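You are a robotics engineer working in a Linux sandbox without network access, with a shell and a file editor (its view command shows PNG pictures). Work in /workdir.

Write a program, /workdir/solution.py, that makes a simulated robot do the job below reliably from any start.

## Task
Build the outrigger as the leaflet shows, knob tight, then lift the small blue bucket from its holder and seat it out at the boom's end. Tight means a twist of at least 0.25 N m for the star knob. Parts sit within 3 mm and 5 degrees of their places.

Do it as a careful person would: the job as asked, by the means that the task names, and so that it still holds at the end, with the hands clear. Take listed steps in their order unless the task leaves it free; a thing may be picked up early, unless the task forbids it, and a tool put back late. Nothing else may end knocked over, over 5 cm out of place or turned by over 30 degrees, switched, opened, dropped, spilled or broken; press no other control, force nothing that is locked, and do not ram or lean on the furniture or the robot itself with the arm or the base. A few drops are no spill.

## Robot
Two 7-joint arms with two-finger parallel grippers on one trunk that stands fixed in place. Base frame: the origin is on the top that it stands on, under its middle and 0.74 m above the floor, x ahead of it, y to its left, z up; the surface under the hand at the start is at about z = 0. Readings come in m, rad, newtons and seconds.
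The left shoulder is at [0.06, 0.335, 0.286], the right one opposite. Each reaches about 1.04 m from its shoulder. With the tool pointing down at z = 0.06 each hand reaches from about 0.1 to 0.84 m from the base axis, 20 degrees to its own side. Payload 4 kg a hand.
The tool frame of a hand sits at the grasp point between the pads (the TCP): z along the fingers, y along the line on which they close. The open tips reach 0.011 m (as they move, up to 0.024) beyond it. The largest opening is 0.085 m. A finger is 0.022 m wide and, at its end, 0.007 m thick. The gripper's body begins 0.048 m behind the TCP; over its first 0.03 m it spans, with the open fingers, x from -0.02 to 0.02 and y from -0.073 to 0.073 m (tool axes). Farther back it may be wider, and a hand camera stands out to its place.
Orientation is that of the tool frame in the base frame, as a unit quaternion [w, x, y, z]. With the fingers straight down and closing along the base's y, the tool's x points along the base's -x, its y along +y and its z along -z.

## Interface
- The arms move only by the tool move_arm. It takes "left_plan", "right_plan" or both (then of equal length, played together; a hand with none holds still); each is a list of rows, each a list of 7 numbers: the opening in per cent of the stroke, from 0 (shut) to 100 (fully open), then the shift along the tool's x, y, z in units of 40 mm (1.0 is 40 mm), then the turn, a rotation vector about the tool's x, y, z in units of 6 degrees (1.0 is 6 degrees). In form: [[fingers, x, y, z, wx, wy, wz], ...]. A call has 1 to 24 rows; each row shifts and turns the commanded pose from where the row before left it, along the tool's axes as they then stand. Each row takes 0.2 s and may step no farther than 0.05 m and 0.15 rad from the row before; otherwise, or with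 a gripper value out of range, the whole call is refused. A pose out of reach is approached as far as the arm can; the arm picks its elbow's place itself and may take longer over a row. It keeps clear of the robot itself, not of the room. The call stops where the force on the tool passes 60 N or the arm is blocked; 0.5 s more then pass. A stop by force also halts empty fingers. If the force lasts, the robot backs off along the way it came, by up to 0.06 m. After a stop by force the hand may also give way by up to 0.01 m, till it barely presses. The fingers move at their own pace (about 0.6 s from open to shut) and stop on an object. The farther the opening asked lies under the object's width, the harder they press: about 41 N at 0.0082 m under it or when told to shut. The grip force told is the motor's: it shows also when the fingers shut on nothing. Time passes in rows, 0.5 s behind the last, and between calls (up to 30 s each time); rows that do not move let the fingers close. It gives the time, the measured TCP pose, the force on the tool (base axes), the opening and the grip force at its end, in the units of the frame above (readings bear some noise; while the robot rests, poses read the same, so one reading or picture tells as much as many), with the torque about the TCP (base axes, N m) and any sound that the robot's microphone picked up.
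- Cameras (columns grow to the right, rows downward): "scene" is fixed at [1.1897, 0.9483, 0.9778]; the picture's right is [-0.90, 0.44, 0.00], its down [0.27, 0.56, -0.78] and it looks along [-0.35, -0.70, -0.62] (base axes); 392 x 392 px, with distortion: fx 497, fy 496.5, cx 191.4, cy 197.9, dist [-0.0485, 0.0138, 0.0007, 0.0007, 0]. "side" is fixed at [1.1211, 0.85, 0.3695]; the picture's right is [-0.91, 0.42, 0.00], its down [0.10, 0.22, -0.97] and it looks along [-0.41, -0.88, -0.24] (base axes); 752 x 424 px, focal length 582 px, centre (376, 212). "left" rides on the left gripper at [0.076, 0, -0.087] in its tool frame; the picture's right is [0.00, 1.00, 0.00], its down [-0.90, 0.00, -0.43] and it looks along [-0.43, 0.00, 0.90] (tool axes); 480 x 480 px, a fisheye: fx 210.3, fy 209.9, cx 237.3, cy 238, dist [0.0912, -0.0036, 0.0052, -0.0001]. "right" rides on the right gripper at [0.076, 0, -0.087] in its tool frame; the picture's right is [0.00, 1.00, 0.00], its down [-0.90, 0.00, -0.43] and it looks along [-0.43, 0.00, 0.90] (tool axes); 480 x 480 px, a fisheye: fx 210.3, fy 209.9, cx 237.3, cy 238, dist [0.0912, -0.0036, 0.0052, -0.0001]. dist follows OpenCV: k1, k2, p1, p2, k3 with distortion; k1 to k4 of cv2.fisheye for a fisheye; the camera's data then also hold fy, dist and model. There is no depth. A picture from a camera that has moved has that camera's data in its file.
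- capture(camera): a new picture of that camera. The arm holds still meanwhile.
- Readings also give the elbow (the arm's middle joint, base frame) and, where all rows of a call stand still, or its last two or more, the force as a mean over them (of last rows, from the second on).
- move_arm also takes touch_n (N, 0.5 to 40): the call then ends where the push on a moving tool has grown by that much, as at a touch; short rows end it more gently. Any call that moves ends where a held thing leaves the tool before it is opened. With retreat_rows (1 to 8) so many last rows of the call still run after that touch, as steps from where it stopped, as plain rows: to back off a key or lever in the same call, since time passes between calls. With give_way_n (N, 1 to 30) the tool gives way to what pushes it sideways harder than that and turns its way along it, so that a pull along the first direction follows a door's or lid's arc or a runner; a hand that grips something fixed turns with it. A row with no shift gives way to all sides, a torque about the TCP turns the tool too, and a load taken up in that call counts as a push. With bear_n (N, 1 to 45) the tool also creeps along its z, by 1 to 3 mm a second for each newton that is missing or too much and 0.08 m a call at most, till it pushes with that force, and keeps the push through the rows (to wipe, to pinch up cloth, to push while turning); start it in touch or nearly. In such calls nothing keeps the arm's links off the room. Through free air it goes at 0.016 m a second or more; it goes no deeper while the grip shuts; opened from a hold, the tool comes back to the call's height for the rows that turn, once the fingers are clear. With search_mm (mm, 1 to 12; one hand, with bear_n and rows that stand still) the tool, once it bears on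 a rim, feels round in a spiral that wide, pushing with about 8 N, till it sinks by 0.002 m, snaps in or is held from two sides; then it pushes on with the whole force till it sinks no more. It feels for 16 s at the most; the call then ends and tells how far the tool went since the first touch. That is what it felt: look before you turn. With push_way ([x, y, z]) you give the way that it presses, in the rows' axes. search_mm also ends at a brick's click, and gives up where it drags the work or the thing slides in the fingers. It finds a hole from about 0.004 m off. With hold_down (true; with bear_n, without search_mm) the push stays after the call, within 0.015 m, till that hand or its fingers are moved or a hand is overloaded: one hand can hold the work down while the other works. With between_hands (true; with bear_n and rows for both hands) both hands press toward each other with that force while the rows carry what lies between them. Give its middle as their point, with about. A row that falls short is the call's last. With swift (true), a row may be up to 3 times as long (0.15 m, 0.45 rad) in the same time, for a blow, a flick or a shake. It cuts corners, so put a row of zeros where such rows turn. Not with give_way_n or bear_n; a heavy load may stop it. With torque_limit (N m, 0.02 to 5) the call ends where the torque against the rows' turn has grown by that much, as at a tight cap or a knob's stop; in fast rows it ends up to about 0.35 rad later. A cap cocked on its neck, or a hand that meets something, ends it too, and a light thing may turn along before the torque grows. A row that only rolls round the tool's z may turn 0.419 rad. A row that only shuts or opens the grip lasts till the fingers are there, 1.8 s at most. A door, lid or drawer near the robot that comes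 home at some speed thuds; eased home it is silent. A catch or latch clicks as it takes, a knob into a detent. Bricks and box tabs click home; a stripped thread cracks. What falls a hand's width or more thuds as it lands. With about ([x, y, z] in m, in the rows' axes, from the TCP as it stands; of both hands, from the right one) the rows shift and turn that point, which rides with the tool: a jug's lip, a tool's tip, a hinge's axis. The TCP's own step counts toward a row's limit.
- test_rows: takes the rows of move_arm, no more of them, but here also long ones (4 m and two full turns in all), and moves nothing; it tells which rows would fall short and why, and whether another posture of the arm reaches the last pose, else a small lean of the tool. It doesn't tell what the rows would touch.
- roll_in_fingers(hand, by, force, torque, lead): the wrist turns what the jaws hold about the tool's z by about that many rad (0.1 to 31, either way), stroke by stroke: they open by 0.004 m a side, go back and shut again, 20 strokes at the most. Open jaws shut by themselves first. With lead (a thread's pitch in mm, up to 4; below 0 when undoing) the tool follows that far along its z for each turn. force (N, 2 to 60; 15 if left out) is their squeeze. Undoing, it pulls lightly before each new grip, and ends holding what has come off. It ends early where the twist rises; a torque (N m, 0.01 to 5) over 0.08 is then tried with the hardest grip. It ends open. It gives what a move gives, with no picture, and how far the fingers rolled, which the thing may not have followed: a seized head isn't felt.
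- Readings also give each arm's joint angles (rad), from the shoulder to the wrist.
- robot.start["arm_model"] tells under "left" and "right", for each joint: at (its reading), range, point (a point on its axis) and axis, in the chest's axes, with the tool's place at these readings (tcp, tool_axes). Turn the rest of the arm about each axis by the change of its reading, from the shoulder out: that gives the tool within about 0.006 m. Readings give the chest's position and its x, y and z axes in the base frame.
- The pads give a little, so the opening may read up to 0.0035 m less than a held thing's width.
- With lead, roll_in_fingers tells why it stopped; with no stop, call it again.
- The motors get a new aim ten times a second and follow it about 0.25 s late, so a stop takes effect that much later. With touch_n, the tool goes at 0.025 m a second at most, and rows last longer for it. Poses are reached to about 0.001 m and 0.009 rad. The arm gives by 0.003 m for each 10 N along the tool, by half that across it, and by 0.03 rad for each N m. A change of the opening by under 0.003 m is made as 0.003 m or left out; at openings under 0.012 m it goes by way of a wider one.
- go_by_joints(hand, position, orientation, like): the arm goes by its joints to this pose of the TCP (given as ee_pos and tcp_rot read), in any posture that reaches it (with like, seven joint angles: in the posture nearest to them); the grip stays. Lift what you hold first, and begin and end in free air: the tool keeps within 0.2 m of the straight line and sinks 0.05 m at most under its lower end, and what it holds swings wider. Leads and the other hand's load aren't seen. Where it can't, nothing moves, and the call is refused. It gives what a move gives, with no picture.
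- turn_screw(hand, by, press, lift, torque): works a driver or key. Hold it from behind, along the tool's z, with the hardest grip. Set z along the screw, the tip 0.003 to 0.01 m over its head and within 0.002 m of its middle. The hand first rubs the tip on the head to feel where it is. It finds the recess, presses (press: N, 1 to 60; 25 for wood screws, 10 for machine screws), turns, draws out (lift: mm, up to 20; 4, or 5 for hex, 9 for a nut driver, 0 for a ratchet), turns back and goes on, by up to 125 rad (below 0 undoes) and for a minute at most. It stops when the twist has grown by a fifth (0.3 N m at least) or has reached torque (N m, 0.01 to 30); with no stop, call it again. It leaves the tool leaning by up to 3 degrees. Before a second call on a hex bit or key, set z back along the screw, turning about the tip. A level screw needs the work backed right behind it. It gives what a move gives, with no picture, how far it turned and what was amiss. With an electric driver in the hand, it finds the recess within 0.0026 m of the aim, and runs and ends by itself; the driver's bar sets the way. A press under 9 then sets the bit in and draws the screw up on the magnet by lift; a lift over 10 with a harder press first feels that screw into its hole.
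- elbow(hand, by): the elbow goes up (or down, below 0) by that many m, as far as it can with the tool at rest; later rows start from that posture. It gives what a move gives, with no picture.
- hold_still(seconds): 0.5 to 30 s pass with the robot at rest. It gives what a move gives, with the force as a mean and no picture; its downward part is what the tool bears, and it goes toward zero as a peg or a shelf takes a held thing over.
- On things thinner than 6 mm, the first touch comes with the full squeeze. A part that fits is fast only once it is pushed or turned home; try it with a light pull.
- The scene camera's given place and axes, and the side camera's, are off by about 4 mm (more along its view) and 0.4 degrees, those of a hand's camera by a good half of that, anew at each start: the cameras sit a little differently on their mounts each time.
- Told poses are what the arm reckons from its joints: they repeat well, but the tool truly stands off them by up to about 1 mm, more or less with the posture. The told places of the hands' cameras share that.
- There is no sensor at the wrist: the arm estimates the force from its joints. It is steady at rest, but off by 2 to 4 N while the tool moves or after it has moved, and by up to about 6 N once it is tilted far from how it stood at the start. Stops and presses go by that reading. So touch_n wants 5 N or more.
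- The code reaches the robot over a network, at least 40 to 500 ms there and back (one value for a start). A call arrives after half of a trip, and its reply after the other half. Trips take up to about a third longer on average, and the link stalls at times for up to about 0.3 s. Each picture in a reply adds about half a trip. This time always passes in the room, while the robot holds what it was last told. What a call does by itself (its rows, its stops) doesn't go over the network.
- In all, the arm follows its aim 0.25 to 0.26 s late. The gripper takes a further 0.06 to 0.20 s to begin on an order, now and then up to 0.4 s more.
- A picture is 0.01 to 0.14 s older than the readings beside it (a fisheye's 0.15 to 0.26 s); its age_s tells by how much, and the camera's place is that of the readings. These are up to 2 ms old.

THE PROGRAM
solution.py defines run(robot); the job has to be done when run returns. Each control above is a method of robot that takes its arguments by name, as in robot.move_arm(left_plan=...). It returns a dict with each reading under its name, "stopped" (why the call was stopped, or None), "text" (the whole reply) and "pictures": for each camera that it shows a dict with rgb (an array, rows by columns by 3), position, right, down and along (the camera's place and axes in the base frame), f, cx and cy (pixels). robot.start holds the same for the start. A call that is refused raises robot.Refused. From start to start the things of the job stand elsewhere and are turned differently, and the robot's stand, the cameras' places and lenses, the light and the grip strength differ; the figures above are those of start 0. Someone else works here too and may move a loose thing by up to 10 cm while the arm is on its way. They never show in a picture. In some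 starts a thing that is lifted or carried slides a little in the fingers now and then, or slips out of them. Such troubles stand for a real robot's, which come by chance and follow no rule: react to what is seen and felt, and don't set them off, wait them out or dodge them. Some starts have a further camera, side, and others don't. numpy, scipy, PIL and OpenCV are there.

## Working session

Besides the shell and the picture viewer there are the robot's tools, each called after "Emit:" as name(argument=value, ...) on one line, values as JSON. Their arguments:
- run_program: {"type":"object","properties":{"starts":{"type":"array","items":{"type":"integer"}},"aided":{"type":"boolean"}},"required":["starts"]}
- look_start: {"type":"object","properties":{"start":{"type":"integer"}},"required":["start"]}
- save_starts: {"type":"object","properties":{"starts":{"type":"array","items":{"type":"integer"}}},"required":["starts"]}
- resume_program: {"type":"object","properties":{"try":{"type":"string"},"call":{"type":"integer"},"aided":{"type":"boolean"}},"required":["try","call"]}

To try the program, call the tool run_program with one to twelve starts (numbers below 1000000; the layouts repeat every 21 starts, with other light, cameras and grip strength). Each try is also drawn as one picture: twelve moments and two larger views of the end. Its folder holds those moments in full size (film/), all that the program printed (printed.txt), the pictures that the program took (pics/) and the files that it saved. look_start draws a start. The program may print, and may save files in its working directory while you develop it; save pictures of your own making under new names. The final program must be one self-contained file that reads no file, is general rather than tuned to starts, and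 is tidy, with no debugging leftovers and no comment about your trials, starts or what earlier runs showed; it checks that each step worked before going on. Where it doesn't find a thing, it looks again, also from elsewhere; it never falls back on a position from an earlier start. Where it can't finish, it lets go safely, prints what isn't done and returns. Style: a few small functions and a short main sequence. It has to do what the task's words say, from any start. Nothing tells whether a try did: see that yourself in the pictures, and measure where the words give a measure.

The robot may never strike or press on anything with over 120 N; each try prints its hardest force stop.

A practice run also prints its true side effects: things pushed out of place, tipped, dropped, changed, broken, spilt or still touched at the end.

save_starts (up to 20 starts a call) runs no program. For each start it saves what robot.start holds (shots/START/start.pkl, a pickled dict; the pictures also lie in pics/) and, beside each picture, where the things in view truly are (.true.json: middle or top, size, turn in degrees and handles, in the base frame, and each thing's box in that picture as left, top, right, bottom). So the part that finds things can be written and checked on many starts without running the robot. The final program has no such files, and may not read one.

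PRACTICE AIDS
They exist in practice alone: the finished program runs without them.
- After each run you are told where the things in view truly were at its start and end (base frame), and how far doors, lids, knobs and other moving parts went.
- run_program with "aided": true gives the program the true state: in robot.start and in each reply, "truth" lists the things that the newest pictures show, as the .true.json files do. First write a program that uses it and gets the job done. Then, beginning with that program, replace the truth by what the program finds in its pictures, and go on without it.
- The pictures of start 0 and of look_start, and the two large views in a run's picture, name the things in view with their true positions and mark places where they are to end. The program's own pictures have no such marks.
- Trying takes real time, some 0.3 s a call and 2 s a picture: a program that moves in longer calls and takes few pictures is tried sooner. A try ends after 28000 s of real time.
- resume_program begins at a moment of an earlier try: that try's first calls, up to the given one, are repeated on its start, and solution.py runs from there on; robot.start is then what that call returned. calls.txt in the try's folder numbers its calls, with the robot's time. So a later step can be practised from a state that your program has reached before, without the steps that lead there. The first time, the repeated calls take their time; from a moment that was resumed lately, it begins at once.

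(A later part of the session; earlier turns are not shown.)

```bash
cd /workdir && cat src/a_geom.py src/b_shapes.py src/c_view.py
```

```text
import collections
import contextlib
import copy
import functools
import itertools

import cv2
import numpy as np
from scipy.spatial.transform import Rotation

UP = np.array([0.0, 0.0, 1.0])
RANDOM = np.random.default_rng(0)
inv = np.linalg.inv


class Trouble(Exception):
    """A step did not go as it should."""


# ---------------------------------------------------------------- poses

def rigid(place, turn):
    pose = np.zeros((*place.shape[:-1], 4, 4))
    pose[..., :3, :3], pose[..., :3, 3], pose[..., 3, 3] = turn.as_matrix(), place, 1
    return pose


def frame(x=0.0, y=0.0, z=0.0, yaw=0.0, pitch=0.0, roll=0.0):
    """A 4x4 pose from a place (m) and turns about z, y and x (degrees), or a stack of poses from arrays of these."""
    values = np.stack(np.broadcast_arrays(x, y, z, yaw, pitch, roll), -1)
    return rigid(values[..., :3], Rotation.from_euler("ZYX", values[..., 3:], degrees=True))


def nudge(step):
    """A pose from a shift and a rotation vector."""
    return rigid(step[..., :3], Rotation.from_rotvec(step[..., 3:]))


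def difference(a, b):
    """The shift and rotation vector that lead from pose a to pose b, in a's axes."""
    step = inv(a) @ b
    return np.concatenate([step[..., :3, 3], Rotation.from_matrix(step[..., :3, :3]).as_rotvec()], -1)


def apply(pose, points):
    """The points moved by a pose, or by each of a stack of poses."""
    return points @ np.swapaxes(pose[..., :3, :3], -1, -2) + (pose[:, None, :3, 3] if pose.ndim > 2 else pose[:3, 3])


def raised(pose, height):
    return frame(z=height) @ pose


def backed(pose, distance):
    """A pose of the tool drawn back upward, or along its fingers or pads if these lean much."""
    across, along = pose[:3, 1], pose[:3, 2]
    way = -along if along[2] > -0.68 else unit(UP - across * across[2] * (abs(across[2]) > 0.25))
    return frame(*distance * way) @ pose


def length(vectors):
    return np.linalg.norm(vectors, axis=-1)


def unit(vectors):
    return vectors / (length(vectors)[..., None] + 1e-12)


def heading(vectors):
    return np.degrees(np.arctan2(vectors[..., 1], vectors[..., 0]))


def apart(a, b):
    return length(a[..., :3, 3] - b[..., :3, 3])


def turns(count):
    return frame(yaw=np.arange(count) * 360 / count)


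DOWN = frame(roll=180)
# ---------------------------------------------------------------- shapes

def polygon(corners, z, step=0.003):
    """Points all round a polygon at height z."""
    corners = np.array(corners, float)[:, :2]
    sides = [np.linspace(a, b, max(1, round(length(b - a) / step)), endpoint=False)
             for a, b in zip(corners, np.roll(corners, -1, 0)) if length(b - a) > 1e-6]
    return np.insert(np.vstack(sides), 2, z, axis=1)


def circle(x, y, radius, z, count=24):
    angle = np.arange(count) * 2 * np.pi / count
    return np.c_[x + radius * np.cos(angle), y + radius * np.sin(angle), np.full(count, z)]


def block(x, y, long, wide, foot, top, radius=0.0):
    """An upright box with rounded corners: its middle, the half sizes of its core, and the radius."""
    return np.array([x, y, (foot + top) / 2, long / 2 - radius, wide / 2 - radius, (top - foot) / 2, radius])


def post(x, y, radius, foot, top):
    return block(x, y, 2 * radius, 2 * radius, foot, top, radius)


def rims(solid, margin=0.0, step=0.003):
    """Points round the top and round the foot of a block."""
    x, y, z, a, b, c, radius = solid
    arcs = [circle(x + u * a, y + v * b, radius + margin, 0)[np.arange(6 * k, 6 * k + 7) % 24]
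            for k, (u, v) in enumerate([(1, 1), (-1, 1), (-1, -1), (1, -1)])]
    return polygon(np.vstack(arcs), z + c, step), polygon(np.vstack(arcs), z - c, step)


def gaps(points, solids):
    """How far points (their last axis but one runs over the solids) lie from blocks."""
    x, y, z = np.moveaxis(np.maximum(abs(points - solids[:, :3]) - solids[:, 3:6], 0), -1, 0)
    return np.hypot(np.maximum(np.hypot(x, y) - solids[:, 6], 0), z)


def segments(loop):
    return np.stack([loop, np.roll(loop, -1, 0)], 1)


def face(loop, eye):
    """The outline of a flat face, as short segments, if the eye is on the side from which it runs anticlockwise."""
    return segments(loop)[:len(loop) * (np.cross(loop, np.roll(loop, -1, 0)).sum(0) @ (eye - loop[0]) > 0)]


def silhouette(top, bottom, eye):
    """The outline of a solid with these two rims, as short segments."""
    facing = (np.cross(bottom - top, np.roll(top, -1, 0) - top) * (eye - top)).sum(1) > 0
    above, below = eye[2] > top[0, 2], eye[2] < bottom[0, 2]
    lines = [segments(top)[facing != above][:, ::1 if above else -1],
             segments(bottom)[facing != below][:, ::-1 if below else 1]]
    for k in np.flatnonzero(facing != np.roll(facing, 1)):
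        side = segments(np.linspace(top[k], bottom[k], int(length(top[k] - bottom[k]) / 0.003) + 2))[:-1]
        lines.append(side if facing[k] else side[:, ::-1])
    return np.vstack(lines)


class Shape:
    """A rigid thing: the blocks that it fills, and the edges that show in pictures.

    Each edge is a flat loop or a pair of rims, with a tint: the mix of red, green, blue and redness
    that is larger inside it than outside (all zero: any change of colour counts)."""

    def __init__(self, solids, edges=()):
        self.solids, self.edges = np.array(solids), edges
        self.hulls = [np.vstack(rims(solid, step=0.012)) for solid in solids]
        self.skin = np.unique(np.vstack(self.hulls).round(3), axis=0)
        self.radius = length(self.skin[:, :2]).max()

    def outline(self, eye):
        lines = [silhouette(*edge, eye) if isinstance(edge, tuple) else face(edge, eye) for edge, _ in self.edges]
        return np.vstack(lines), np.repeat([tint for _, tint in self.edges], [len(line) for line in lines], 0)


class Moved:
    """A shape's outline as it lies in another frame, such as that of the tool that holds it."""

    def __init__(self, shape, pose):
        self.shape, self.pose = shape, pose

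    def outline(self, eye):
        lines, tint = self.shape.outline(apply(inv(self.pose), eye))
        return apply(self.pose, lines.reshape(-1, 3)).reshape(-1, 2, 3), tint


ANY, DARK, PALE = (0, 0, 0, 0), (-0.7, -0.5, -0.3, 0), (0, 0.4, 0.9, 0)
RED, ORANGE, YELLOW, BLUE = (0, 0, 0, 100), (1.2, -1.2, 0, 0), (0.5, 0.5, -1, 0), (-0.8, 0, 0.8, 0)
PLATE, LABEL = block(0, 0, 0.219, 0.083, 0, 0.012), block(0.02, -0.0305, 0.07, 0.0155, 0, 0.012)
RISER, BOOM = block(0, 0, 0.19, 0.036, 0, 0.032), block(0, 0, 0.31, 0.034, 0, 0.012)
STRIP, SLEEVE = block(0, 0, 0.2, 0.05, 0, 0.01), post(0, 0, 0.0079, 0, 0.058)
CROSS = [block(0, 0, 0.17, 0.024, 0, 0.014, 0.008), block(0, 0, 0.024, 0.17, 0, 0.014, 0.008), post(0, 0, 0.0275, 0, 0.014)]
PINS = circle(0, 0, 0.0742, 0.014, 4)
# The bucket's hanging handle is the first half of this ring, a point for each degree.
HANDLE = apply(frame(z=0.12, yaw=1.5, roll=25), circle(0, 0, 1, 0, 360) * (0.086, -0.094, 0))


def faces(solid, tint):
    """The edges of a box's faces, its top and its underside first."""
    x, y, z, a, b, c, _ = solid
    sides = [(frame(roll=roll), (a, b, c)) for roll in (0, 180)] + [(frame(roll=roll), (a, c, b)) for roll in (90, -90)]
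    sides += [(frame(pitch=pitch), (c, b, a)) for pitch in (90, -90)]
    return [(apply(frame(x, y, z) @ turn, polygon([(u, v), (-u, v), (-u, -v), (u, -v)], w)), tint) for turn, (u, v, w) in sides]


def holes(xs, radius, depth):
    return [edge for x in xs for edge in [(circle(x, 0, radius, depth), DARK), (circle(x, 0, radius, 0)[::-1], DARK)]]


def make_shapes():
    """The things on the table, each with its origin in the middle of its underside."""
    lobes = circle(0, 0, 0.0173 + 0.0029 * abs(np.cos(np.arange(48) * np.pi / 8)) ** 3, 0.017, 48)
    arm = np.array([(24.7, -12, 0), (77, -12, 0), (82.7, -9.7, 0), (85, -4, 0), (85, 4, 0), (82.7, 9.7, 0), (77, 12, 0),
                    (24.7, 12, 0), (19.5, 19.5, 0)]) / 1000
    cross = np.vstack([apply(turn, arm) for turn in turns(4)])
    sheet = apply(frame(y=-0.0965, roll=60), polygon([(-0.21, 0), (0.21, 0), (0.21, 0.304), (-0.21, 0.304)], 0, 0.01))
    return {
        "plate": Shape([PLATE, post(-0.045, 0, 0.004, 0, 0.079), post(0.045, 0, 0.004, 0, 0.0595)],
                       [(rims(PLATE)[0], PALE), (rims(LABEL)[0], YELLOW)]),
        "riser": Shape([RISER], faces(RISER, ANY) + holes((-0.045, 0.045), 0.0045, 0.032)),
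        "boom": Shape([BOOM, block(0.135, 0, 0.016, 0.016, 0.012, 0.025)], faces(BOOM, ANY)[:2] + holes((-0.115, -0.025), 0.0045, 0.012)),
        "knob": Shape([post(0, 0, 0.02, 0, 0.018)], [((lobes, lobes - 0.012 * UP), RED)] + holes([0], 0.004, 0.018)),
        "cross": Shape(CROSS + [post(x, y, 0.003, 0.014, 0.048) for x, y, _ in PINS],
                       [((polygon(cross, 0.014), polygon(cross, 0)), ORANGE), *faces(block(0, 0, 0.0166, 0.0166, 0, 0.014), DARK)[:2]]),
        "sleeve": Shape([SLEEVE], [(rims(SLEEVE), DARK)] + holes([0], 0.0036, 0.058)),
        "bucket": Shape([post(0, 0, 0.064, 0, 0.05), post(0, 0, 0.071, 0.05, 0.095), post(0, 0, 0.08, 0.095, 0.136)]
                        + [post(x, y, 0.007, z - 0.006, z + 0.006) for x, y, z in HANDLE[:181:18]],
                        [((circle(0, 0, 0.079, 0.135, 96), circle(0, 0, 0.079, 0.131, 96)), BLUE)]),
        "holder": Shape([block(0, 0, 0.17, 0.17, 0, 0.014), post(0, 0, 0.07, 0, 0.059)]
                        + [post(x, y, 0.008, 0, 0.059) for radius in (0.078, 0.093) for x, y, _ in circle(0, 0, radius, 0, 8)[1::2]]),
        "strip": Shape([STRIP, block(0, 0, 0.16, 0.008, 0, 0.026)], [(rims(STRIP)[0], PALE)]),
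        # The leaflet's foot is drawn in a little: a finger may brush it to fetch what has slid against it.
        "leaflet": Shape([block(0, 0.004 + 0.26 * z, 0.42, 0.185 - 0.52 * z, z - 0.01, z + 0.01) for z in np.arange(14) * 0.02],
                         [(sheet, PALE)]),
        "lying sleeve": Shape([block(0, 0, 0.058, 0.0158, 0, 0.0158)]),
    }


SHAPES = make_shapes()

# Straight edges of the open gripper's outline in its own camera (tool frame, mm; one half).
JAW_EDGES = np.array([
    [11.0, -47.34, 7.73, 11.0, -41.44, 7.41], [8.67, -42.6, 11.21, -8.23, -42.6, 11.37],
    [-11.0, -42.6, 6.38, -11.0, -42.6, -21.16], [6.86, -55.95, -22.36, 6.96, -55.79, -2.42],
    [12.31, -69.54, -69.72, 12.02, -73.42, -41.86], [16.68, -30.34, -47.59, 16.6, -20.63, -58.92],
    [17.21, -28.14, -68.35, 17.19, -37.51, -57.35], [-11.43, -58.44, -64.63, -11.37, -61.61, -39.83],
    [10.5, -12.24, -48.26, 10.26, -6.99, -48.22], [8.05, -37.36, -73.95, 8.19, -31.24, -65.58]]) / 1000
CAMERA_MOUNT = frame(0.0757, 0, -0.0867, pitch=-25.48) @ frame(yaw=90)


class Jaws:
    def outline(self, eye):
        half = np.vstack([segments(np.linspace(edge[3:], edge[:3], 9))[:-1] for edge in JAW_EDGES])
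        lines = np.vstack([half, half[:, ::-1] * (1, -1, 1)])
        return lines, np.tile(DARK, (len(lines), 1))


def tip_reach(width):
    """How far the finger tips stand out beyond the TCP at this opening."""
    return np.sqrt(0.057 ** 2 - (width / 2 - 0.0056) ** 2) - 0.0325


@functools.cache
def gripper_pieces(width):
    """Points on the edges of the gripper's convex pieces at this opening, in the tool frame."""
    y, z = width / 2, tip_reach(width)
    sections = [(0.011, [(y, z), (y + 0.007, z), (y + 0.0135, z - 0.014), (y + 0.0135, z - 0.04), (y, z - 0.038)]),
                (0.0175, [(y, z - 0.049), (y + 0.006, z - 0.043), (y + 0.014, z - 0.049), (0.02, -0.085), (0.005, -0.085)]),
                (0.0125, [(y + 0.008, z - 0.04), (y + 0.035, z - 0.042), (0.064 + y / 4, -0.075), (0.03, -0.1)]),
                (0.02, [(0, -0.06), (0.016, -0.06), (0.045, -0.08), (0.045, -0.1), (0, -0.1)]),
                (0.011, [(0, -0.048), (0.0125, -0.048), (0.0125, -0.08), (0, -0.08)])]
    return [np.vstack([np.roll(polygon(corners, x, 0.009), 1, 1) for x in (-half, 0, half)]) * (1, side, 1)
            for half, corners in sections for side in (-1, 1)]
# ---------------------------------------------------------------- pictures

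# Colours as logarithms of green, red / green and blue / green, each less that of the table top.
TONES = [("table", 0, 0, 0), ("table", -0.55, 0.02, -0.02), ("table", 0.1, -0.08, 0.1), ("floor", 0, -0.17, 0.03),
         ("dark", -0.4, -0.25, 0.27), ("dark", -1.2, -0.1, 0.13), ("pale", 0.4, -0.25, 0.27), ("pale", 0.8, -0.22, 0.2),
         ("red", -0.7, 0.8, 0.18), ("red", -0.2, 0.4, 0.2), ("orange", 0.1, 0.38, -0.33), ("orange", -0.5, 0.5, -0.4),
         ("blue", 0, -0.8, 0.57), ("yellow", 0.55, -0.1, -0.55), ("wood", 0.52, -0.1, 0)]


def table_tone(tones):
    """The table top's tone: the reddest of the browns that are common in a picture."""
    browns = tones[(abs(tones - (4.5, 0.26, -0.3)) < (1.0, 0.17, 0.22)).all(1)]
    if len(browns) < 100:
        return np.array([4.5, 0.27, -0.3])
    tone = np.median(browns[browns[:, 1] >= np.percentile(browns[:, 1], 85)], 0)
    for _ in range(6):
        tone = np.average(browns, 0, np.exp(-length((browns - tone) / (0.6, 0.04, 0.06)) ** 2))
    return tone


def sample(image, pixels, how=cv2.INTER_LINEAR):
    return cv2.remap(image, (pixels if pixels.ndim > 2 else pixels[None]).astype(np.float32), None, how)


class View:
    """A picture with the pose of its camera and a mask of what is not hidden in it."""

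    def __init__(self, picture, pose=None):
        self.picture, self.pose, self.labels = picture, pose, None
        self.rgb = cv2.GaussianBlur(picture["rgb"].astype(np.float32), (0, 0), 0.6)
        if pose is None:
            self.pose = np.eye(4)
            self.pose[:3] = np.array([picture[key] for key in ("right", "down", "along", "position")]).T
        rows, columns = np.indices(self.rgb.shape[:2])
        lens = 258 if picture.get("model") == "fisheye" else np.inf
        self.clear = np.float32(np.hypot(columns - picture["cx"], rows - picture["cy"]) < lens)

    def pixels(self, points):
        picture = self.picture
        x, y, z = np.moveaxis(apply(inv(self.pose), points), -1, 0)
        off = np.hypot(x, y) + 1e-9
        angle = np.arctan2(off, z)
        k = picture.get("dist", np.zeros(4))
        if picture.get("model") == "fisheye":
            radius = angle * np.polyval([*k[::-1], 1], np.minimum(angle, 1.5) ** 2)
        else:
            slope = np.tan(np.minimum(angle, 0.9))
            radius = slope * np.polyval([k[1], k[0], 1], slope ** 2)
        return np.stack([picture["f"] * x / off * radius + picture["cx"] - 0.5,
                         picture.get("fy", picture["f"]) * y / off * radius + picture["cy"] - 0.5], -1)

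    def behind(self, hulls):
        """A copy in which convex bodies, given by points on their edges, are masked."""
        view = copy.copy(self)
        view.clear = self.clear.copy()
        for points in hulls:
            hull = cv2.convexHull(self.pixels(points).round().astype(np.int32))
            cv2.fillConvexPoly(view.clear, hull, 0)
            cv2.polylines(view.clear, [hull], True, 0, 2)
        return view

    def within(self, loop):
        """A copy in which all that lies outside a loop of points is masked."""
        view = copy.copy(self)
        view.clear = self.clear * cv2.fillPoly(0 * self.clear, [self.pixels(loop).round().astype(np.int32)], 1)
        return view

    def shows(self, colours):
        """An image that is 1 where the picture has one of these colours and -1 elsewhere."""
        if self.labels is None:
            red, green, blue = np.moveaxis(np.log(self.rgb + 2), -1, 0)
            tones = np.dstack([green, red - green, blue - green])
            tones -= table_tone(tones[self.clear > 0][::7])
            self.labels = np.argmin([((tones - np.float32(tone[1:])) ** 2) @ np.float32([0.09, 1, 1]) for tone in TONES], 0)
        return np.float32([1 if tone[0] in colours else -1 for tone in TONES])[self.labels]


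def edge_offsets(view, where, outward, tint, reach):
    """How many pixels outward of each point the picture's edge lies, and how clear it is (0 to 1)."""
    steps = np.arange(-reach - 1, reach + 1.1, 0.25)
    line = where[:, None] + steps[:, None] * outward[:, None]
    across = outward[:, None, ::-1] * (1, -1)
    rgb = abs(sum(sample(view.rgb, line + k * across, cv2.INTER_CUBIC) for k in (-1, 0, 1)) / 3)
    tinted = (np.dstack([rgb, np.log((rgb[..., 0] + 10) / (rgb[..., 1] + 10))]) * tint[:, None]).sum(2)
    light = rgb ** 2 / (2 * rgb.mean(1, keepdims=True) + 1)
    strength = np.where(tint.any(1)[:, None], tinted[:, :-4] - tinted[:, 4:], length(light[:, :-4] - light[:, 4:]))
    before, here, after = strength[:, :-2], strength[:, 1:-1], strength[:, 2:]
    peaks = np.where((here >= before) & (here > after), here, 0)
    best = np.arange(len(where)), np.argmax(np.minimum(peaks, 60) * np.exp(-(steps[3:-3] / reach) ** 2), 1)
    fine = 0.125 * (before - after)[best] / np.minimum((before - 2 * here + after)[best], -1e-3)
    return steps[3:-3][best[1]] + fine.clip(-0.25, 0.25), ((peaks[best] - 3) / 12).clip(0, 1)


def edge_rows(view, shape, pose, reach):
    """A row for each bit of a shape's outline in view: its offset, its clarity, its slopes by the pose."""
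    lines, tint = shape.outline(apply(inv(pose), view.pose[:3, 3]))
    ends = view.pixels(apply(pose, lines))
    shown = len(lines) and sample(view.clear, ends.mean(1))[0] > 0.99
    if not np.any(shown):
        return np.zeros((0, 8))
    lines, tint, ends = lines[shown], tint[shown], ends[shown]
    where, outward = ends.mean(1), unit(ends[:, 1] - ends[:, 0])[:, ::-1] * (-1, 1)
    moved = [view.pixels(apply(pose @ nudge(1e-5 * axis), lines)).mean(1) for axis in np.eye(6)]
    return np.column_stack([*edge_offsets(view, where, outward, tint, reach), ((moved - where) * outward).sum(2).T / 1e-5])


def fit(views, shape, pose, spread, reaches=(6, 4, 2.5, 1.5)):
    """Lays a shape's edges on those of pictures, from a pose known to within spread (m, rad).

    A seventh unknown takes up the part of a pixel by which blur swells or shrinks the whole outline.
    Gives the pose and the share of the outline in view that was found there."""
    step, spread = np.zeros(7), np.array([*spread, 0.4])
    for reach in reaches:
        rows = np.vstack([np.zeros((0, 8))] + [edge_rows(view, shape, pose @ nudge(step[:6]), reach) for view in views])
        if len(rows) < 15:
            return pose, 0.0
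        offset, clarity, slopes, change = rows[:, 0] - step[6], rows[:, 1], np.c_[rows[:, 2:], np.ones(len(rows))], np.zeros(7)
        for tolerance in np.array([1, 0.5, 0.3, 0.2, 0.2]) * reach:
            weight = 4 * clarity / (1 + ((offset - slopes @ change) / tolerance) ** 2)
            change = np.linalg.solve(slopes.T @ (slopes * weight[:, None]) + np.diag(spread ** -2),
                                     slopes.T @ (weight * offset) - step / spread ** 2)
        step += change
    return pose @ nudge(step[:6]), np.mean((clarity > 0.1) & (abs(offset - slopes @ change) < 0.7))


def best_fit(views, shape, guesses, spread, **how):
    return max((fit(views, shape, guess, spread, **how) for guess in guesses), key=lambda found: found[1])


def camera_mount(picture):
    """Where a hand's camera truly sits in the tool frame, from the open jaws in its picture."""
    guesses = [inv(CAMERA_MOUNT @ frame(x, y, z)) for x in (-0.004, 0, 0.004) for y in (-0.004, 0, 0.004) for z in np.arange(-3, 4) * 0.004]
    tool, share = best_fit([View(picture, np.eye(4))], Jaws(), guesses, [0.003] * 6, reaches=(9, 6, 4, 2.5, 1.5))
    return inv(tool) if share > 0.5 else CAMERA_MOUNT
```

```bash
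cd /workdir && cat src/d_find.py src/e_arm.py
```

```text
# ---------------------------------------------------------------- finding things

CELL = 0.004
LYING = frame(-0.029, 0, 0.0079, pitch=90)
FLAT, FREE = (0.004, 0.004, 1e-6, 1e-6, 1e-6, 0.05), (0.01, 0.01, 0.01, 0.3, 0.3, 0.3)
# How things look from afar: their colours, the heights at which to slice them, the turns (degrees) to try.
LOOKS = {"plate": ("pale yellow", [0.0119], range(0, 180, 5)),
         "leaflet": ("pale", [0.001], range(0, 360, 4)),
         "bucket": ("blue", [0.1, 0.135], [0]),
         "strip": ("wood", [0.0099], range(0, 180, 5)),
         "cross": ("orange red", [0.01], range(0, 90, 6)),
         "knob": ("red", [0.012], [0]),
         "boom": ("pale dark", [0.01], range(0, 180, 3)),
         "riser": ("dark", [0.01, 0.028], range(0, 180, 5)),
         "sleeve": ("dark", [0.015, 0.03, 0.05], [0]),
         "lying sleeve": ("dark", [0.008], range(0, 180, 12))}

# What colours leave open: which way round a thing lies, how the knob's lobes stand, whether the bucket is in its holder.
GUESSES = {"boom": turns(2), "knob": turns(18)[:3], "bucket": [frame(z=0.014), frame()]}
# Coloured spots that tell how the bucket is turned: the handle, its hinges and the wall beside them.
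MARKS = [("pale", HANDLE[:181:3]), ("pale", HANDLE[[-1, 181]]), ("blue", HANDLE[[-4, 184]])]


class Thing:
    def __init__(self, name, pose, shape=None):
        self.name, self.pose, self.shape = name, pose, shape or SHAPES[name]
        self.seated = self.tumbled = False

    def hulls(self):
        return [apply(self.pose, hull) for hull in self.shape.hulls]

    def lies(self):
        return abs(self.pose[2, 2]) < 0.5 and not self.tumbled

    def attitude(self):
        """The pose, over the origin, in which the thing would rest on the side that is now most nearly down."""
        axis = abs(self.pose[2, :3]).argmax()
        pose = rigid(0 * UP, Rotation.align_vectors([UP], [self.pose[:3, axis] * np.sign(self.pose[2, axis])])[0]) @ self.pose
        middle = apply(pose, self.shape.solids[0, :3])
        return frame(-middle[0], -middle[1], -apply(pose, self.shape.skin)[:, 2].min()) @ pose

    def middle(self):
        return apply(self.pose, self.shape.solids[0, :3])

    def covers(self, point, margin=0.0):
        """Whether a point lies over or under the thing."""
        local = apply(inv(self.pose), point)
        return gaps(np.c_[np.tile(local[:2], (len(self.shape.solids), 1)), self.shape.solids[:, 2]], self.shape.solids).min() <= margin

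    def refit(self, views, spread=FLAT, guesses=(np.eye(4),), **how):
        """Corrects the place and the heading by the nearest pictures; gives the share of the outline that was found."""
        nearest, level = sorted(views, key=lambda view: apart(view.pose, self.pose))[:3], frame(*self.pose[:3, 3])
        outline = Moved(self.shape, inv(level) @ self.pose)
        level, share = best_fit(nearest, outline, [level @ guess for guess in guesses], spread, **how)
        self.pose = level @ outline.pose
        return share


def grid(centre, span):
    steps = CELL * np.arange(-round(span / CELL), round(span / CELL) + 1)
    return np.stack(np.meshgrid(centre[0] + steps, centre[1] + steps, [0.0], indexing="ij"), -1)[:, :, 0]


def evidence(views, points, colours):
    """From 1 to -1: whether the pictures show these colours at the points. Near pictures count more."""
    total, weights = 0 * points[..., 0], 1e4
    for view in views:
        pixels = view.pixels(points)
        weight = sample(view.clear, pixels) * (view.picture["f"] / length(points - view.pose[:3, 3])) ** 2
        total, weights = total + weight * sample(view.shows(colours), pixels), weights + weight
    return np.float32(total / weights)


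@functools.cache
def stencil(shape, z, yaw):
    """Weights that are positive inside a slice of a shape and negative just round it."""
    cells = apply(frame(z=z, yaw=-yaw), grid((0, 0), shape.radius + 0.02))
    gap = gaps(cells[:, :, None], shape.solids).min(2)
    inside, around = gap == 0, (gap > 0.004) & (gap < 0.016)
    return np.float32(inside / inside.sum() - around / around.sum()) / 2


def likely_places(views, name, centre, span):
    """The poses on the table where a thing's colours fit, the best first, each with a score up to 1."""
    colours, heights, yaws = LOOKS[name]
    cells = grid(centre, span)
    layers = [evidence(views, cells + z * UP, colours) for z in heights]
    scores = np.array([np.mean([cv2.filter2D(layer, -1, stencil(SHAPES[name], z, yaw), borderType=cv2.BORDER_CONSTANT)
                                for z, layer in zip(heights, layers)], 0) for yaw in yaws])
    best = scores.max(0)
    while best.max() > 0.2:
        cell = np.unravel_index(best.argmax(), best.shape)
        yield frame(*cells[cell], yaws[scores[:, cell[0], cell[1]].argmax()]), best[cell]
        best[length(cells - cells[cell]) < max(0.018, SHAPES[name].radius / 5)] = -1


def recognise(views, look, pose, known):
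    """The thing that shows at a likely place, standing on whatever is there, and how well it fits."""
    thing = Thing(look.split()[-1], pose @ LYING if look == "lying sleeve" else pose)
    if look == "leaflet":
        return thing, thing.refit(views, (0.02, 0.02, *FLAT[2:5], 0.1), turns(2), reaches=(16, 10, 6, 3, 2))
    floors = [other.shape.solids[0, 5] * 2 for other in known if other.name in ("plate", "strip") and other.covers(pose[:3, 3])]
    thing.pose = raised(thing.pose, max(floors, default=0))
    return thing, thing.refit(views, guesses=GUESSES.get(look, turns(1)))


def taken(point, things):
    """Whether a point lies in one of these things, the flat ones aside."""
    return any(gaps(apply(inv(thing.pose), point), thing.shape.solids).min() < 0.004
               for thing in things if thing.name not in ("plate", "strip", "holder"))


def candidates(views, name, centre, span, known):
    """(Score, thing) for all that looks like a thing of one kind round a centre, the best first."""
    found = []
    for look in [look for look in LOOKS if look.endswith(name)]:
        places = (place for place in likely_places(views, look, centre, span) if not taken(place[0][:3, 3], known))
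        for pose, score in itertools.islice(places, {"leaflet": 16, "sleeve": 10}.get(look, 6)):
            thing, share = recognise(views, look, pose, known)
            found.append((score * share, thing))
    return sorted(found, key=lambda pair: -pair[0])


def plate_in(views):
    """(Share of the outline found, plate) by its three best pictures, each fitted alone: the fixed cameras are some way off."""
    found = [(0.0, None)]
    for (pose, _), turn in itertools.product(itertools.islice(likely_places(views, "plate", (0.4, 0), 0.85), 8), turns(2)):
        fits = [(*fit([view], SHAPES["plate"], pose @ turn, FLAT), view) for view in views]
        fits = sorted(fits, key=lambda found: found[1])[-3:]
        nearest = min(fits, key=lambda found: apart(found[2].pose, pose))
        found.append((np.mean([share for _, share, _ in fits]), Thing("plate", nearest[0])))
    return max(found, key=lambda pair: pair[0])


def turn_to_handle(views, bucket):
    """Turns the bucket about its axis to where the pictures show its handle; what shows beside its mouth counts twice."""
    poses, beside = bucket.pose @ turns(360), [view.behind([apply(bucket.pose, circle(0, 0, 0.079, 0.135))]) for view in views]
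    scores = sum(evidence(views, apply(poses, points), colours).mean(1) for colours, points in MARKS)
    bucket.pose = poses[np.argmax(scores + evidence(beside, apply(poses, HANDLE[:181]), "pale").mean(1))]


# ---------------------------------------------------------------- finding a part that has fallen

@functools.cache
def surface(shape):
    """Points spread evenly over a shape's surface, and normals there as long as the area that they stand for."""
    def gap(points):
        return gaps(points[:, None], shape.solids).min(1)

    if shape is SHAPES["bucket"]:
        profile = apply(frame(roll=90), polygon([(0, 0), (0.055, 0), (0.078, 0.135), (0, 0.135)], 0, 0.012))
        points, normals = (profile[1:] + profile[:-1]) / 2, np.cross((0, 1, 0), np.diff(profile, axis=0))
        return np.vstack(apply(turns(16), points)), np.vstack(apply(turns(16), normals * points[:, :1]))
    cloud = RANDOM.uniform(shape.skin.min(0) - 0.001, shape.skin.max(0) + 0.001, (100000, 3))
    cloud, points, distances = cloud[abs(gap(cloud) - 0.0004) < 0.0004], np.zeros((0, 3)), np.inf
    while len(points) < 300:
        points = np.vstack([points, cloud[np.argmax(distances)]])
        distances = np.minimum(distances, length(cloud - points[-1]))
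    return points, unit(np.transpose([gap(points + 1e-4 * axis) - gap(points) for axis in np.eye(3)]))


def rough_poses(views, name, centre):
    """Poses of any attitude near a centre in which a part covers most of its colours: the ends of random uphill walks."""
    colours, (points, normals) = LOOKS[name][0], surface(SHAPES[name])
    images, middle = [view.shows(colours) * view.clear for view in views], points.mean(0)
    points, levers = points - middle, np.sqrt(points.var(0).sum() - points.var(0))
    ceiling, steepest = (0.2, -0.3) if name == "bucket" else (0.1, -1)

    def cover(poses):
        total, placed = 0, apply(poses, points)
        for view, image in zip(views, images):
            rays = apply(inv(poses), view.pose[None, :3, 3]) - points
            total += (sample(image, view.pixels(placed)) * (rays * normals).sum(2).clip(0) / length(rays) ** 3).mean(1)
        return total * (poses[:, 2, 3] < ceiling) * (poses[:, 2, 2] >= steepest) / (1 - 50 * placed[..., 2].min(1).clip(max=0))

    places = RANDOM.uniform((-0.2, -0.2, 0.005), (0.2, 0.2, ceiling), (30000, 3)) + centre * (1, 1, 0)
    places = places[np.argsort(-evidence(views, places, colours)[0])[:600]]
    poses = rigid(places, Rotation.random(len(places), random_state=RANDOM))
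    scores = cover(poses)
    for stride in np.geomspace(0.02, 0.001, 200):
        steps = RANDOM.normal(0, stride, (len(poses), 6)) * RANDOM.integers(0, 2, (len(poses), 6))
        tried = poses @ nudge(steps / np.r_[1, 1, 1, levers])
        gains = cover(tried) - scores
        poses[gains > 0], scores = tried[gains > 0], scores + gains.clip(0)
        best = np.argsort(-scores)[:max(int(0.97 * len(poses)), 16)]
        poses, scores = poses[best], scores[best]
    return poses @ frame(*-middle)


def likelihood(views, thing):
    """What speaks for a pose besides its outline: its colours, resting on the table, not sunk into it, the right way up."""
    skin, colours = apply(thing.pose, thing.shape.skin), evidence(views, apply(thing.pose, surface(thing.shape)[0]), LOOKS[thing.name][0])
    foot = np.float32(skin[skin[:, 2] < 0.004, :2])
    rests = len(foot) and cv2.pointPolygonTest(cv2.convexHull(foot), tuple(thing.middle()[:2]), True) > -0.003
    return 0.2 * colours.mean() + 0.05 * rests - 0.2 * (skin[:, 2].min() < -0.006) + 0.01 * thing.pose[2, 2]


def fallen(views, bare, guess):
    """(Share of the outline found, part) for the part that best fits pictures, near a guess and in whatever attitude.

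    The bare pictures are the same ones with all masked that could be taken for the part."""
    def fitted(pose):
        pose, share = fit(views, shape, pose, FREE, reaches=(10, 6, 4, 2.5, 1.5))
        return share, Thing(name, pose)

    def best(found):
        return max(found, key=lambda pair: pair[0] + likelihood(views, pair[1]))

    name, shape, middle = guess.name, guess.shape, frame(*guess.shape.solids[0, :3])
    spins, found = GUESSES["knob"] if name == "knob" else turns(2), []
    _, first = best(fitted(pose @ spin) for pose in [guess.pose, *rough_poses(bare, name, guess.middle())] for spin in spins)
    for roll, spin in itertools.product(range(0, 360, 30), spins):
        share, free = fitted(first.pose @ middle @ frame(roll=roll) @ spin @ inv(middle))
        level = Thing(name, frame(*free.middle()[:2]) @ free.attitude())
        free.tumbled, level.tumbled = free.pose[2, 2] < 0.999, level.pose[2, 2] < 0.5
        same = length(apply(free.pose, shape.skin) - apply(level.pose, shape.skin)).max() < 0.006
        found += [(share, free), (max(level.refit(views), share * same) + 0.05, level)]
    return best(found)
# ---------------------------------------------------------------- arms

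UPPER, FORE, HAND, REACH, STROKE = 0.421, 0.314, 0.3095, 0.722, 0.085
ROW = np.r_[[0.04] * 3, [np.radians(6)] * 3]


def stepped(waypoints, to_pose, pace=1.0):
    """Poses a row apart that lead through waypoints, starting and ending gently."""
    fine = np.vstack([np.linspace(a, b, 12) for a, b in zip(waypoints, waypoints[1:])])
    steps = difference(to_pose(fine[:-1]), to_pose(fine[1:]))
    way = np.r_[0, np.cumsum(np.maximum(length(steps[:, :3]) / 0.035, length(steps[:, 3:]) / 0.11) / pace + 1e-9)]
    speeds = np.minimum(np.arange(1, np.ceil(way[-1]) + 3), 3)
    marks = np.cumsum(np.minimum(speeds, speeds[::-1]))
    return list(to_pose(np.transpose([np.interp(marks * way[-1] / marks[-1], way, column) for column in fine.T])))


class Arm:
    """One arm: its readings, the pose that it was last told (aim), and what it holds."""

    def __init__(self, robot, side):
        self.robot, self.side, self.opening, self.load, self.shunned = robot, side, 100, None, []
        model = robot.start["arm_model"][side]
        self.shoulder = np.array([*model["point"][0][:2], robot.start["chest position"][2]])
        self.winding = np.sign(model["axis"][0][2])
        self.mount = camera_mount(robot.start["pictures"][side])
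        self.read(robot.start)

    def read(self, reply):
        self.tool = self.aim = frame(*reply[self.side + "_ee_pos"])
        self.tool[:3, :3] = Rotation.from_quat(np.roll(reply[self.side + "_tcp_rot"], -1)).as_matrix()
        self.width, self.elbow, self.joints = (reply[f"{self.side}_{key}"] for key in ("gripper_width", "elbow", "joint angles"))
        self.stopped = reply["stopped"] or ""
        if self.load:
            self.load.pose = self.tool @ self.held

    def play(self, poses, **how):
        """Moves through poses and comes to rest, unless the robot stops on the way."""
        poses = poses + [poses[-1]] * 3
        for part in np.array_split(poses, -(-len(poses) // 24)):
            rows = [[self.opening, *(difference(a, b) / ROW).tolist()] for a, b in zip([self.aim, *part], part)]
            self.read(self.robot.move_arm(**{self.side + "_plan": rows}, **how))
            miss = difference(self.tool, part[-1])
            if self.stopped or "bear_n" in how:
                return
            if "touch_n" in how or length(miss[:3]) < 0.001 and length(miss[3:]) < 0.0045:
                self.aim = part[-1]
            elif length(miss[:3]) > 0.008 or length(miss[3:]) > 0.03:
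                raise Trouble(f"the {self.side} arm fell short")

    def slide(self, target, pace=0.4, **how):
        """Moves straight to a pose."""
        start = self.aim
        self.play(stepped([np.zeros(6), difference(start, target)], lambda step: start @ nudge(step), pace), **how)

    def grip(self, opening):
        self.opening = opening
        self.play([self.aim])

    def posture(self, pose):
        """A pose as the wrist's bearing and distance from the shoulder, the height, and the tool's twist and lean."""
        out = pose[:3, 3] - HAND * pose[:3, 2] - self.shoulder
        angles = Rotation.from_matrix((frame(yaw=-heading(out)) @ pose @ DOWN)[:3, :3]).as_euler("ZYX", degrees=True)
        return np.array([heading(out), length(out[:2]), pose[2, 3], *angles])

    def posture_now(self):
        posture = self.posture(self.aim)
        posture[3] += 360 * round((self.winding * np.degrees(self.joints[6]) - posture[3]) / 360)
        return posture

    def pose(self, posture):
        bearing, radius, z, twist, pitch, roll = np.transpose(posture)
        pose = frame(*self.shoulder, bearing) @ frame(radius, 0, 0, twist, pitch, roll + 180) @ frame(z=HAND)
        pose[..., 2, 3] = z
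        return pose

    def above(self, pose, rise):
        """The pose raised, with the wrist drawn in as far as that needs."""
        posture = self.posture(raised(pose, rise))
        height = self.links(pose)[2][2] + rise - self.shoulder[2]
        posture[1] = min(posture[1], np.sqrt(max((REACH - 0.001) ** 2 - height ** 2, 0)))
        return self.pose(posture)

    def links(self, pose):
        """Shoulder, raised elbow and wrist for a pose of the tool, or for a stack of them."""
        wrist = pose[..., :3, 3] - HAND * pose[..., :3, 2]
        span, way = length(wrist - self.shoulder)[..., None], unit(wrist - self.shoulder)
        along = np.minimum((span ** 2 + UPPER ** 2 - FORE ** 2) / (2 * span), UPPER)
        rise = np.sqrt(np.maximum(UPPER ** 2 - along ** 2, 0)) * unit(UP - way * way[..., 2:])
        return self.shoulder, self.shoulder + along * way + rise, wrist

    def reaches(self, pose):
        shoulder, elbow, wrist = self.links(pose)
        span, straight = length(wrist - shoulder), np.sum(unit(wrist - elbow) * pose[..., :3, 2], -1)
        return (0.28 < span) & (span < REACH) & (length((wrist - shoulder)[..., :2]) > 0.2) & (straight > -0.35)

    def strain(self, pose):
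        """How awkward poses are: stretched, folded, crowded, twisted, leaning, with a straight wrist, or tried in vain."""
        shoulder, elbow, wrist = self.links(pose)
        out, span = wrist - shoulder, length(wrist - shoulder)
        twist, outward = (heading(pose[..., :3, 0]) - heading(out) + 180) % 360 - 180, heading(out) * np.sign(shoulder[1])
        bend = np.sum(np.cross(unit(wrist - elbow), pose[..., :3, 2]) * unit(np.cross(UP, out)), -1)
        crowding = 0.21 - length((wrist - shoulder * (1, -1, 1))[..., :2])
        failures = sum((apart(pose, other) < 0.02) & (np.sum(pose[..., :3, :3] * other[:3, :3], (-1, -2)) > 2.9) for other in self.shunned)
        cost = (40 * np.max([span - 0.69, 0.35 - span, crowding, 0 * span], 0) + (twist / 150) ** 4 + 2 * (1 + pose[..., 2, 2])
                + 8 * np.maximum(0.3 - bend, 0) + 0.6 * failures)
        possible = self.reaches(pose) & (pose[..., 2, 2] < -0.3) & (abs(twist) <= 150) & (-100 < outward) & (outward < 150)
        return np.where(possible, cost, np.inf)[()]

    def bulk(self, pose):
        """Balls (x, y, z, radius) that fill the arm's links, the hand's body and its camera."""
        shoulder, elbow, wrist = self.links(pose)
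        links = np.vstack([np.linspace(shoulder, elbow, 8)[3:], np.linspace(elbow, wrist, 6)[1:]])
        hand = apply(pose, np.array([(0, 0, -z) for z in (0.125, 0.155, 0.185, 0.22, 0.26)] + [(0.072, 0, -0.1)]))
        return np.c_[np.vstack([links, hand]), [0.065] * 10 + [0.044] * 5 + [0.033]]

    def mirrored(self):
        """Whether the arm reaches backward over its shoulder, which leaves its first joint little room."""
        return abs(self.winding * np.degrees(self.joints[0]) - self.posture(self.tool)[0]) > 80

    def face_forward(self):
        bearing, _, _, twist, _, _ = self.winding * np.radians(self.posture_now())
        orientation = np.roll(Rotation.from_matrix(self.tool[:3, :3]).as_quat(), 1)
        self.read(self.robot.go_by_joints(hand=self.side, position=self.tool[:3, 3].tolist(), orientation=orientation.tolist(),
                                          like=[bearing, 0.4, 0, 1.4, 0, 1.3, twist]))

    def raise_elbow(self):
        if self.elbow[2] < self.links(self.tool)[1][2] - 0.03:
            self.read(self.robot.elbow(hand=self.side, by=0.25))

    def look(self, picture=None):
        """What the hand's camera sees past the gripper."""
        picture = picture or self.robot.capture(camera=self.side)["pictures"][self.side]
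        return View(picture, self.tool @ self.mount).behind([apply(self.tool, piece) for piece in gripper_pieces(self.width)])
```

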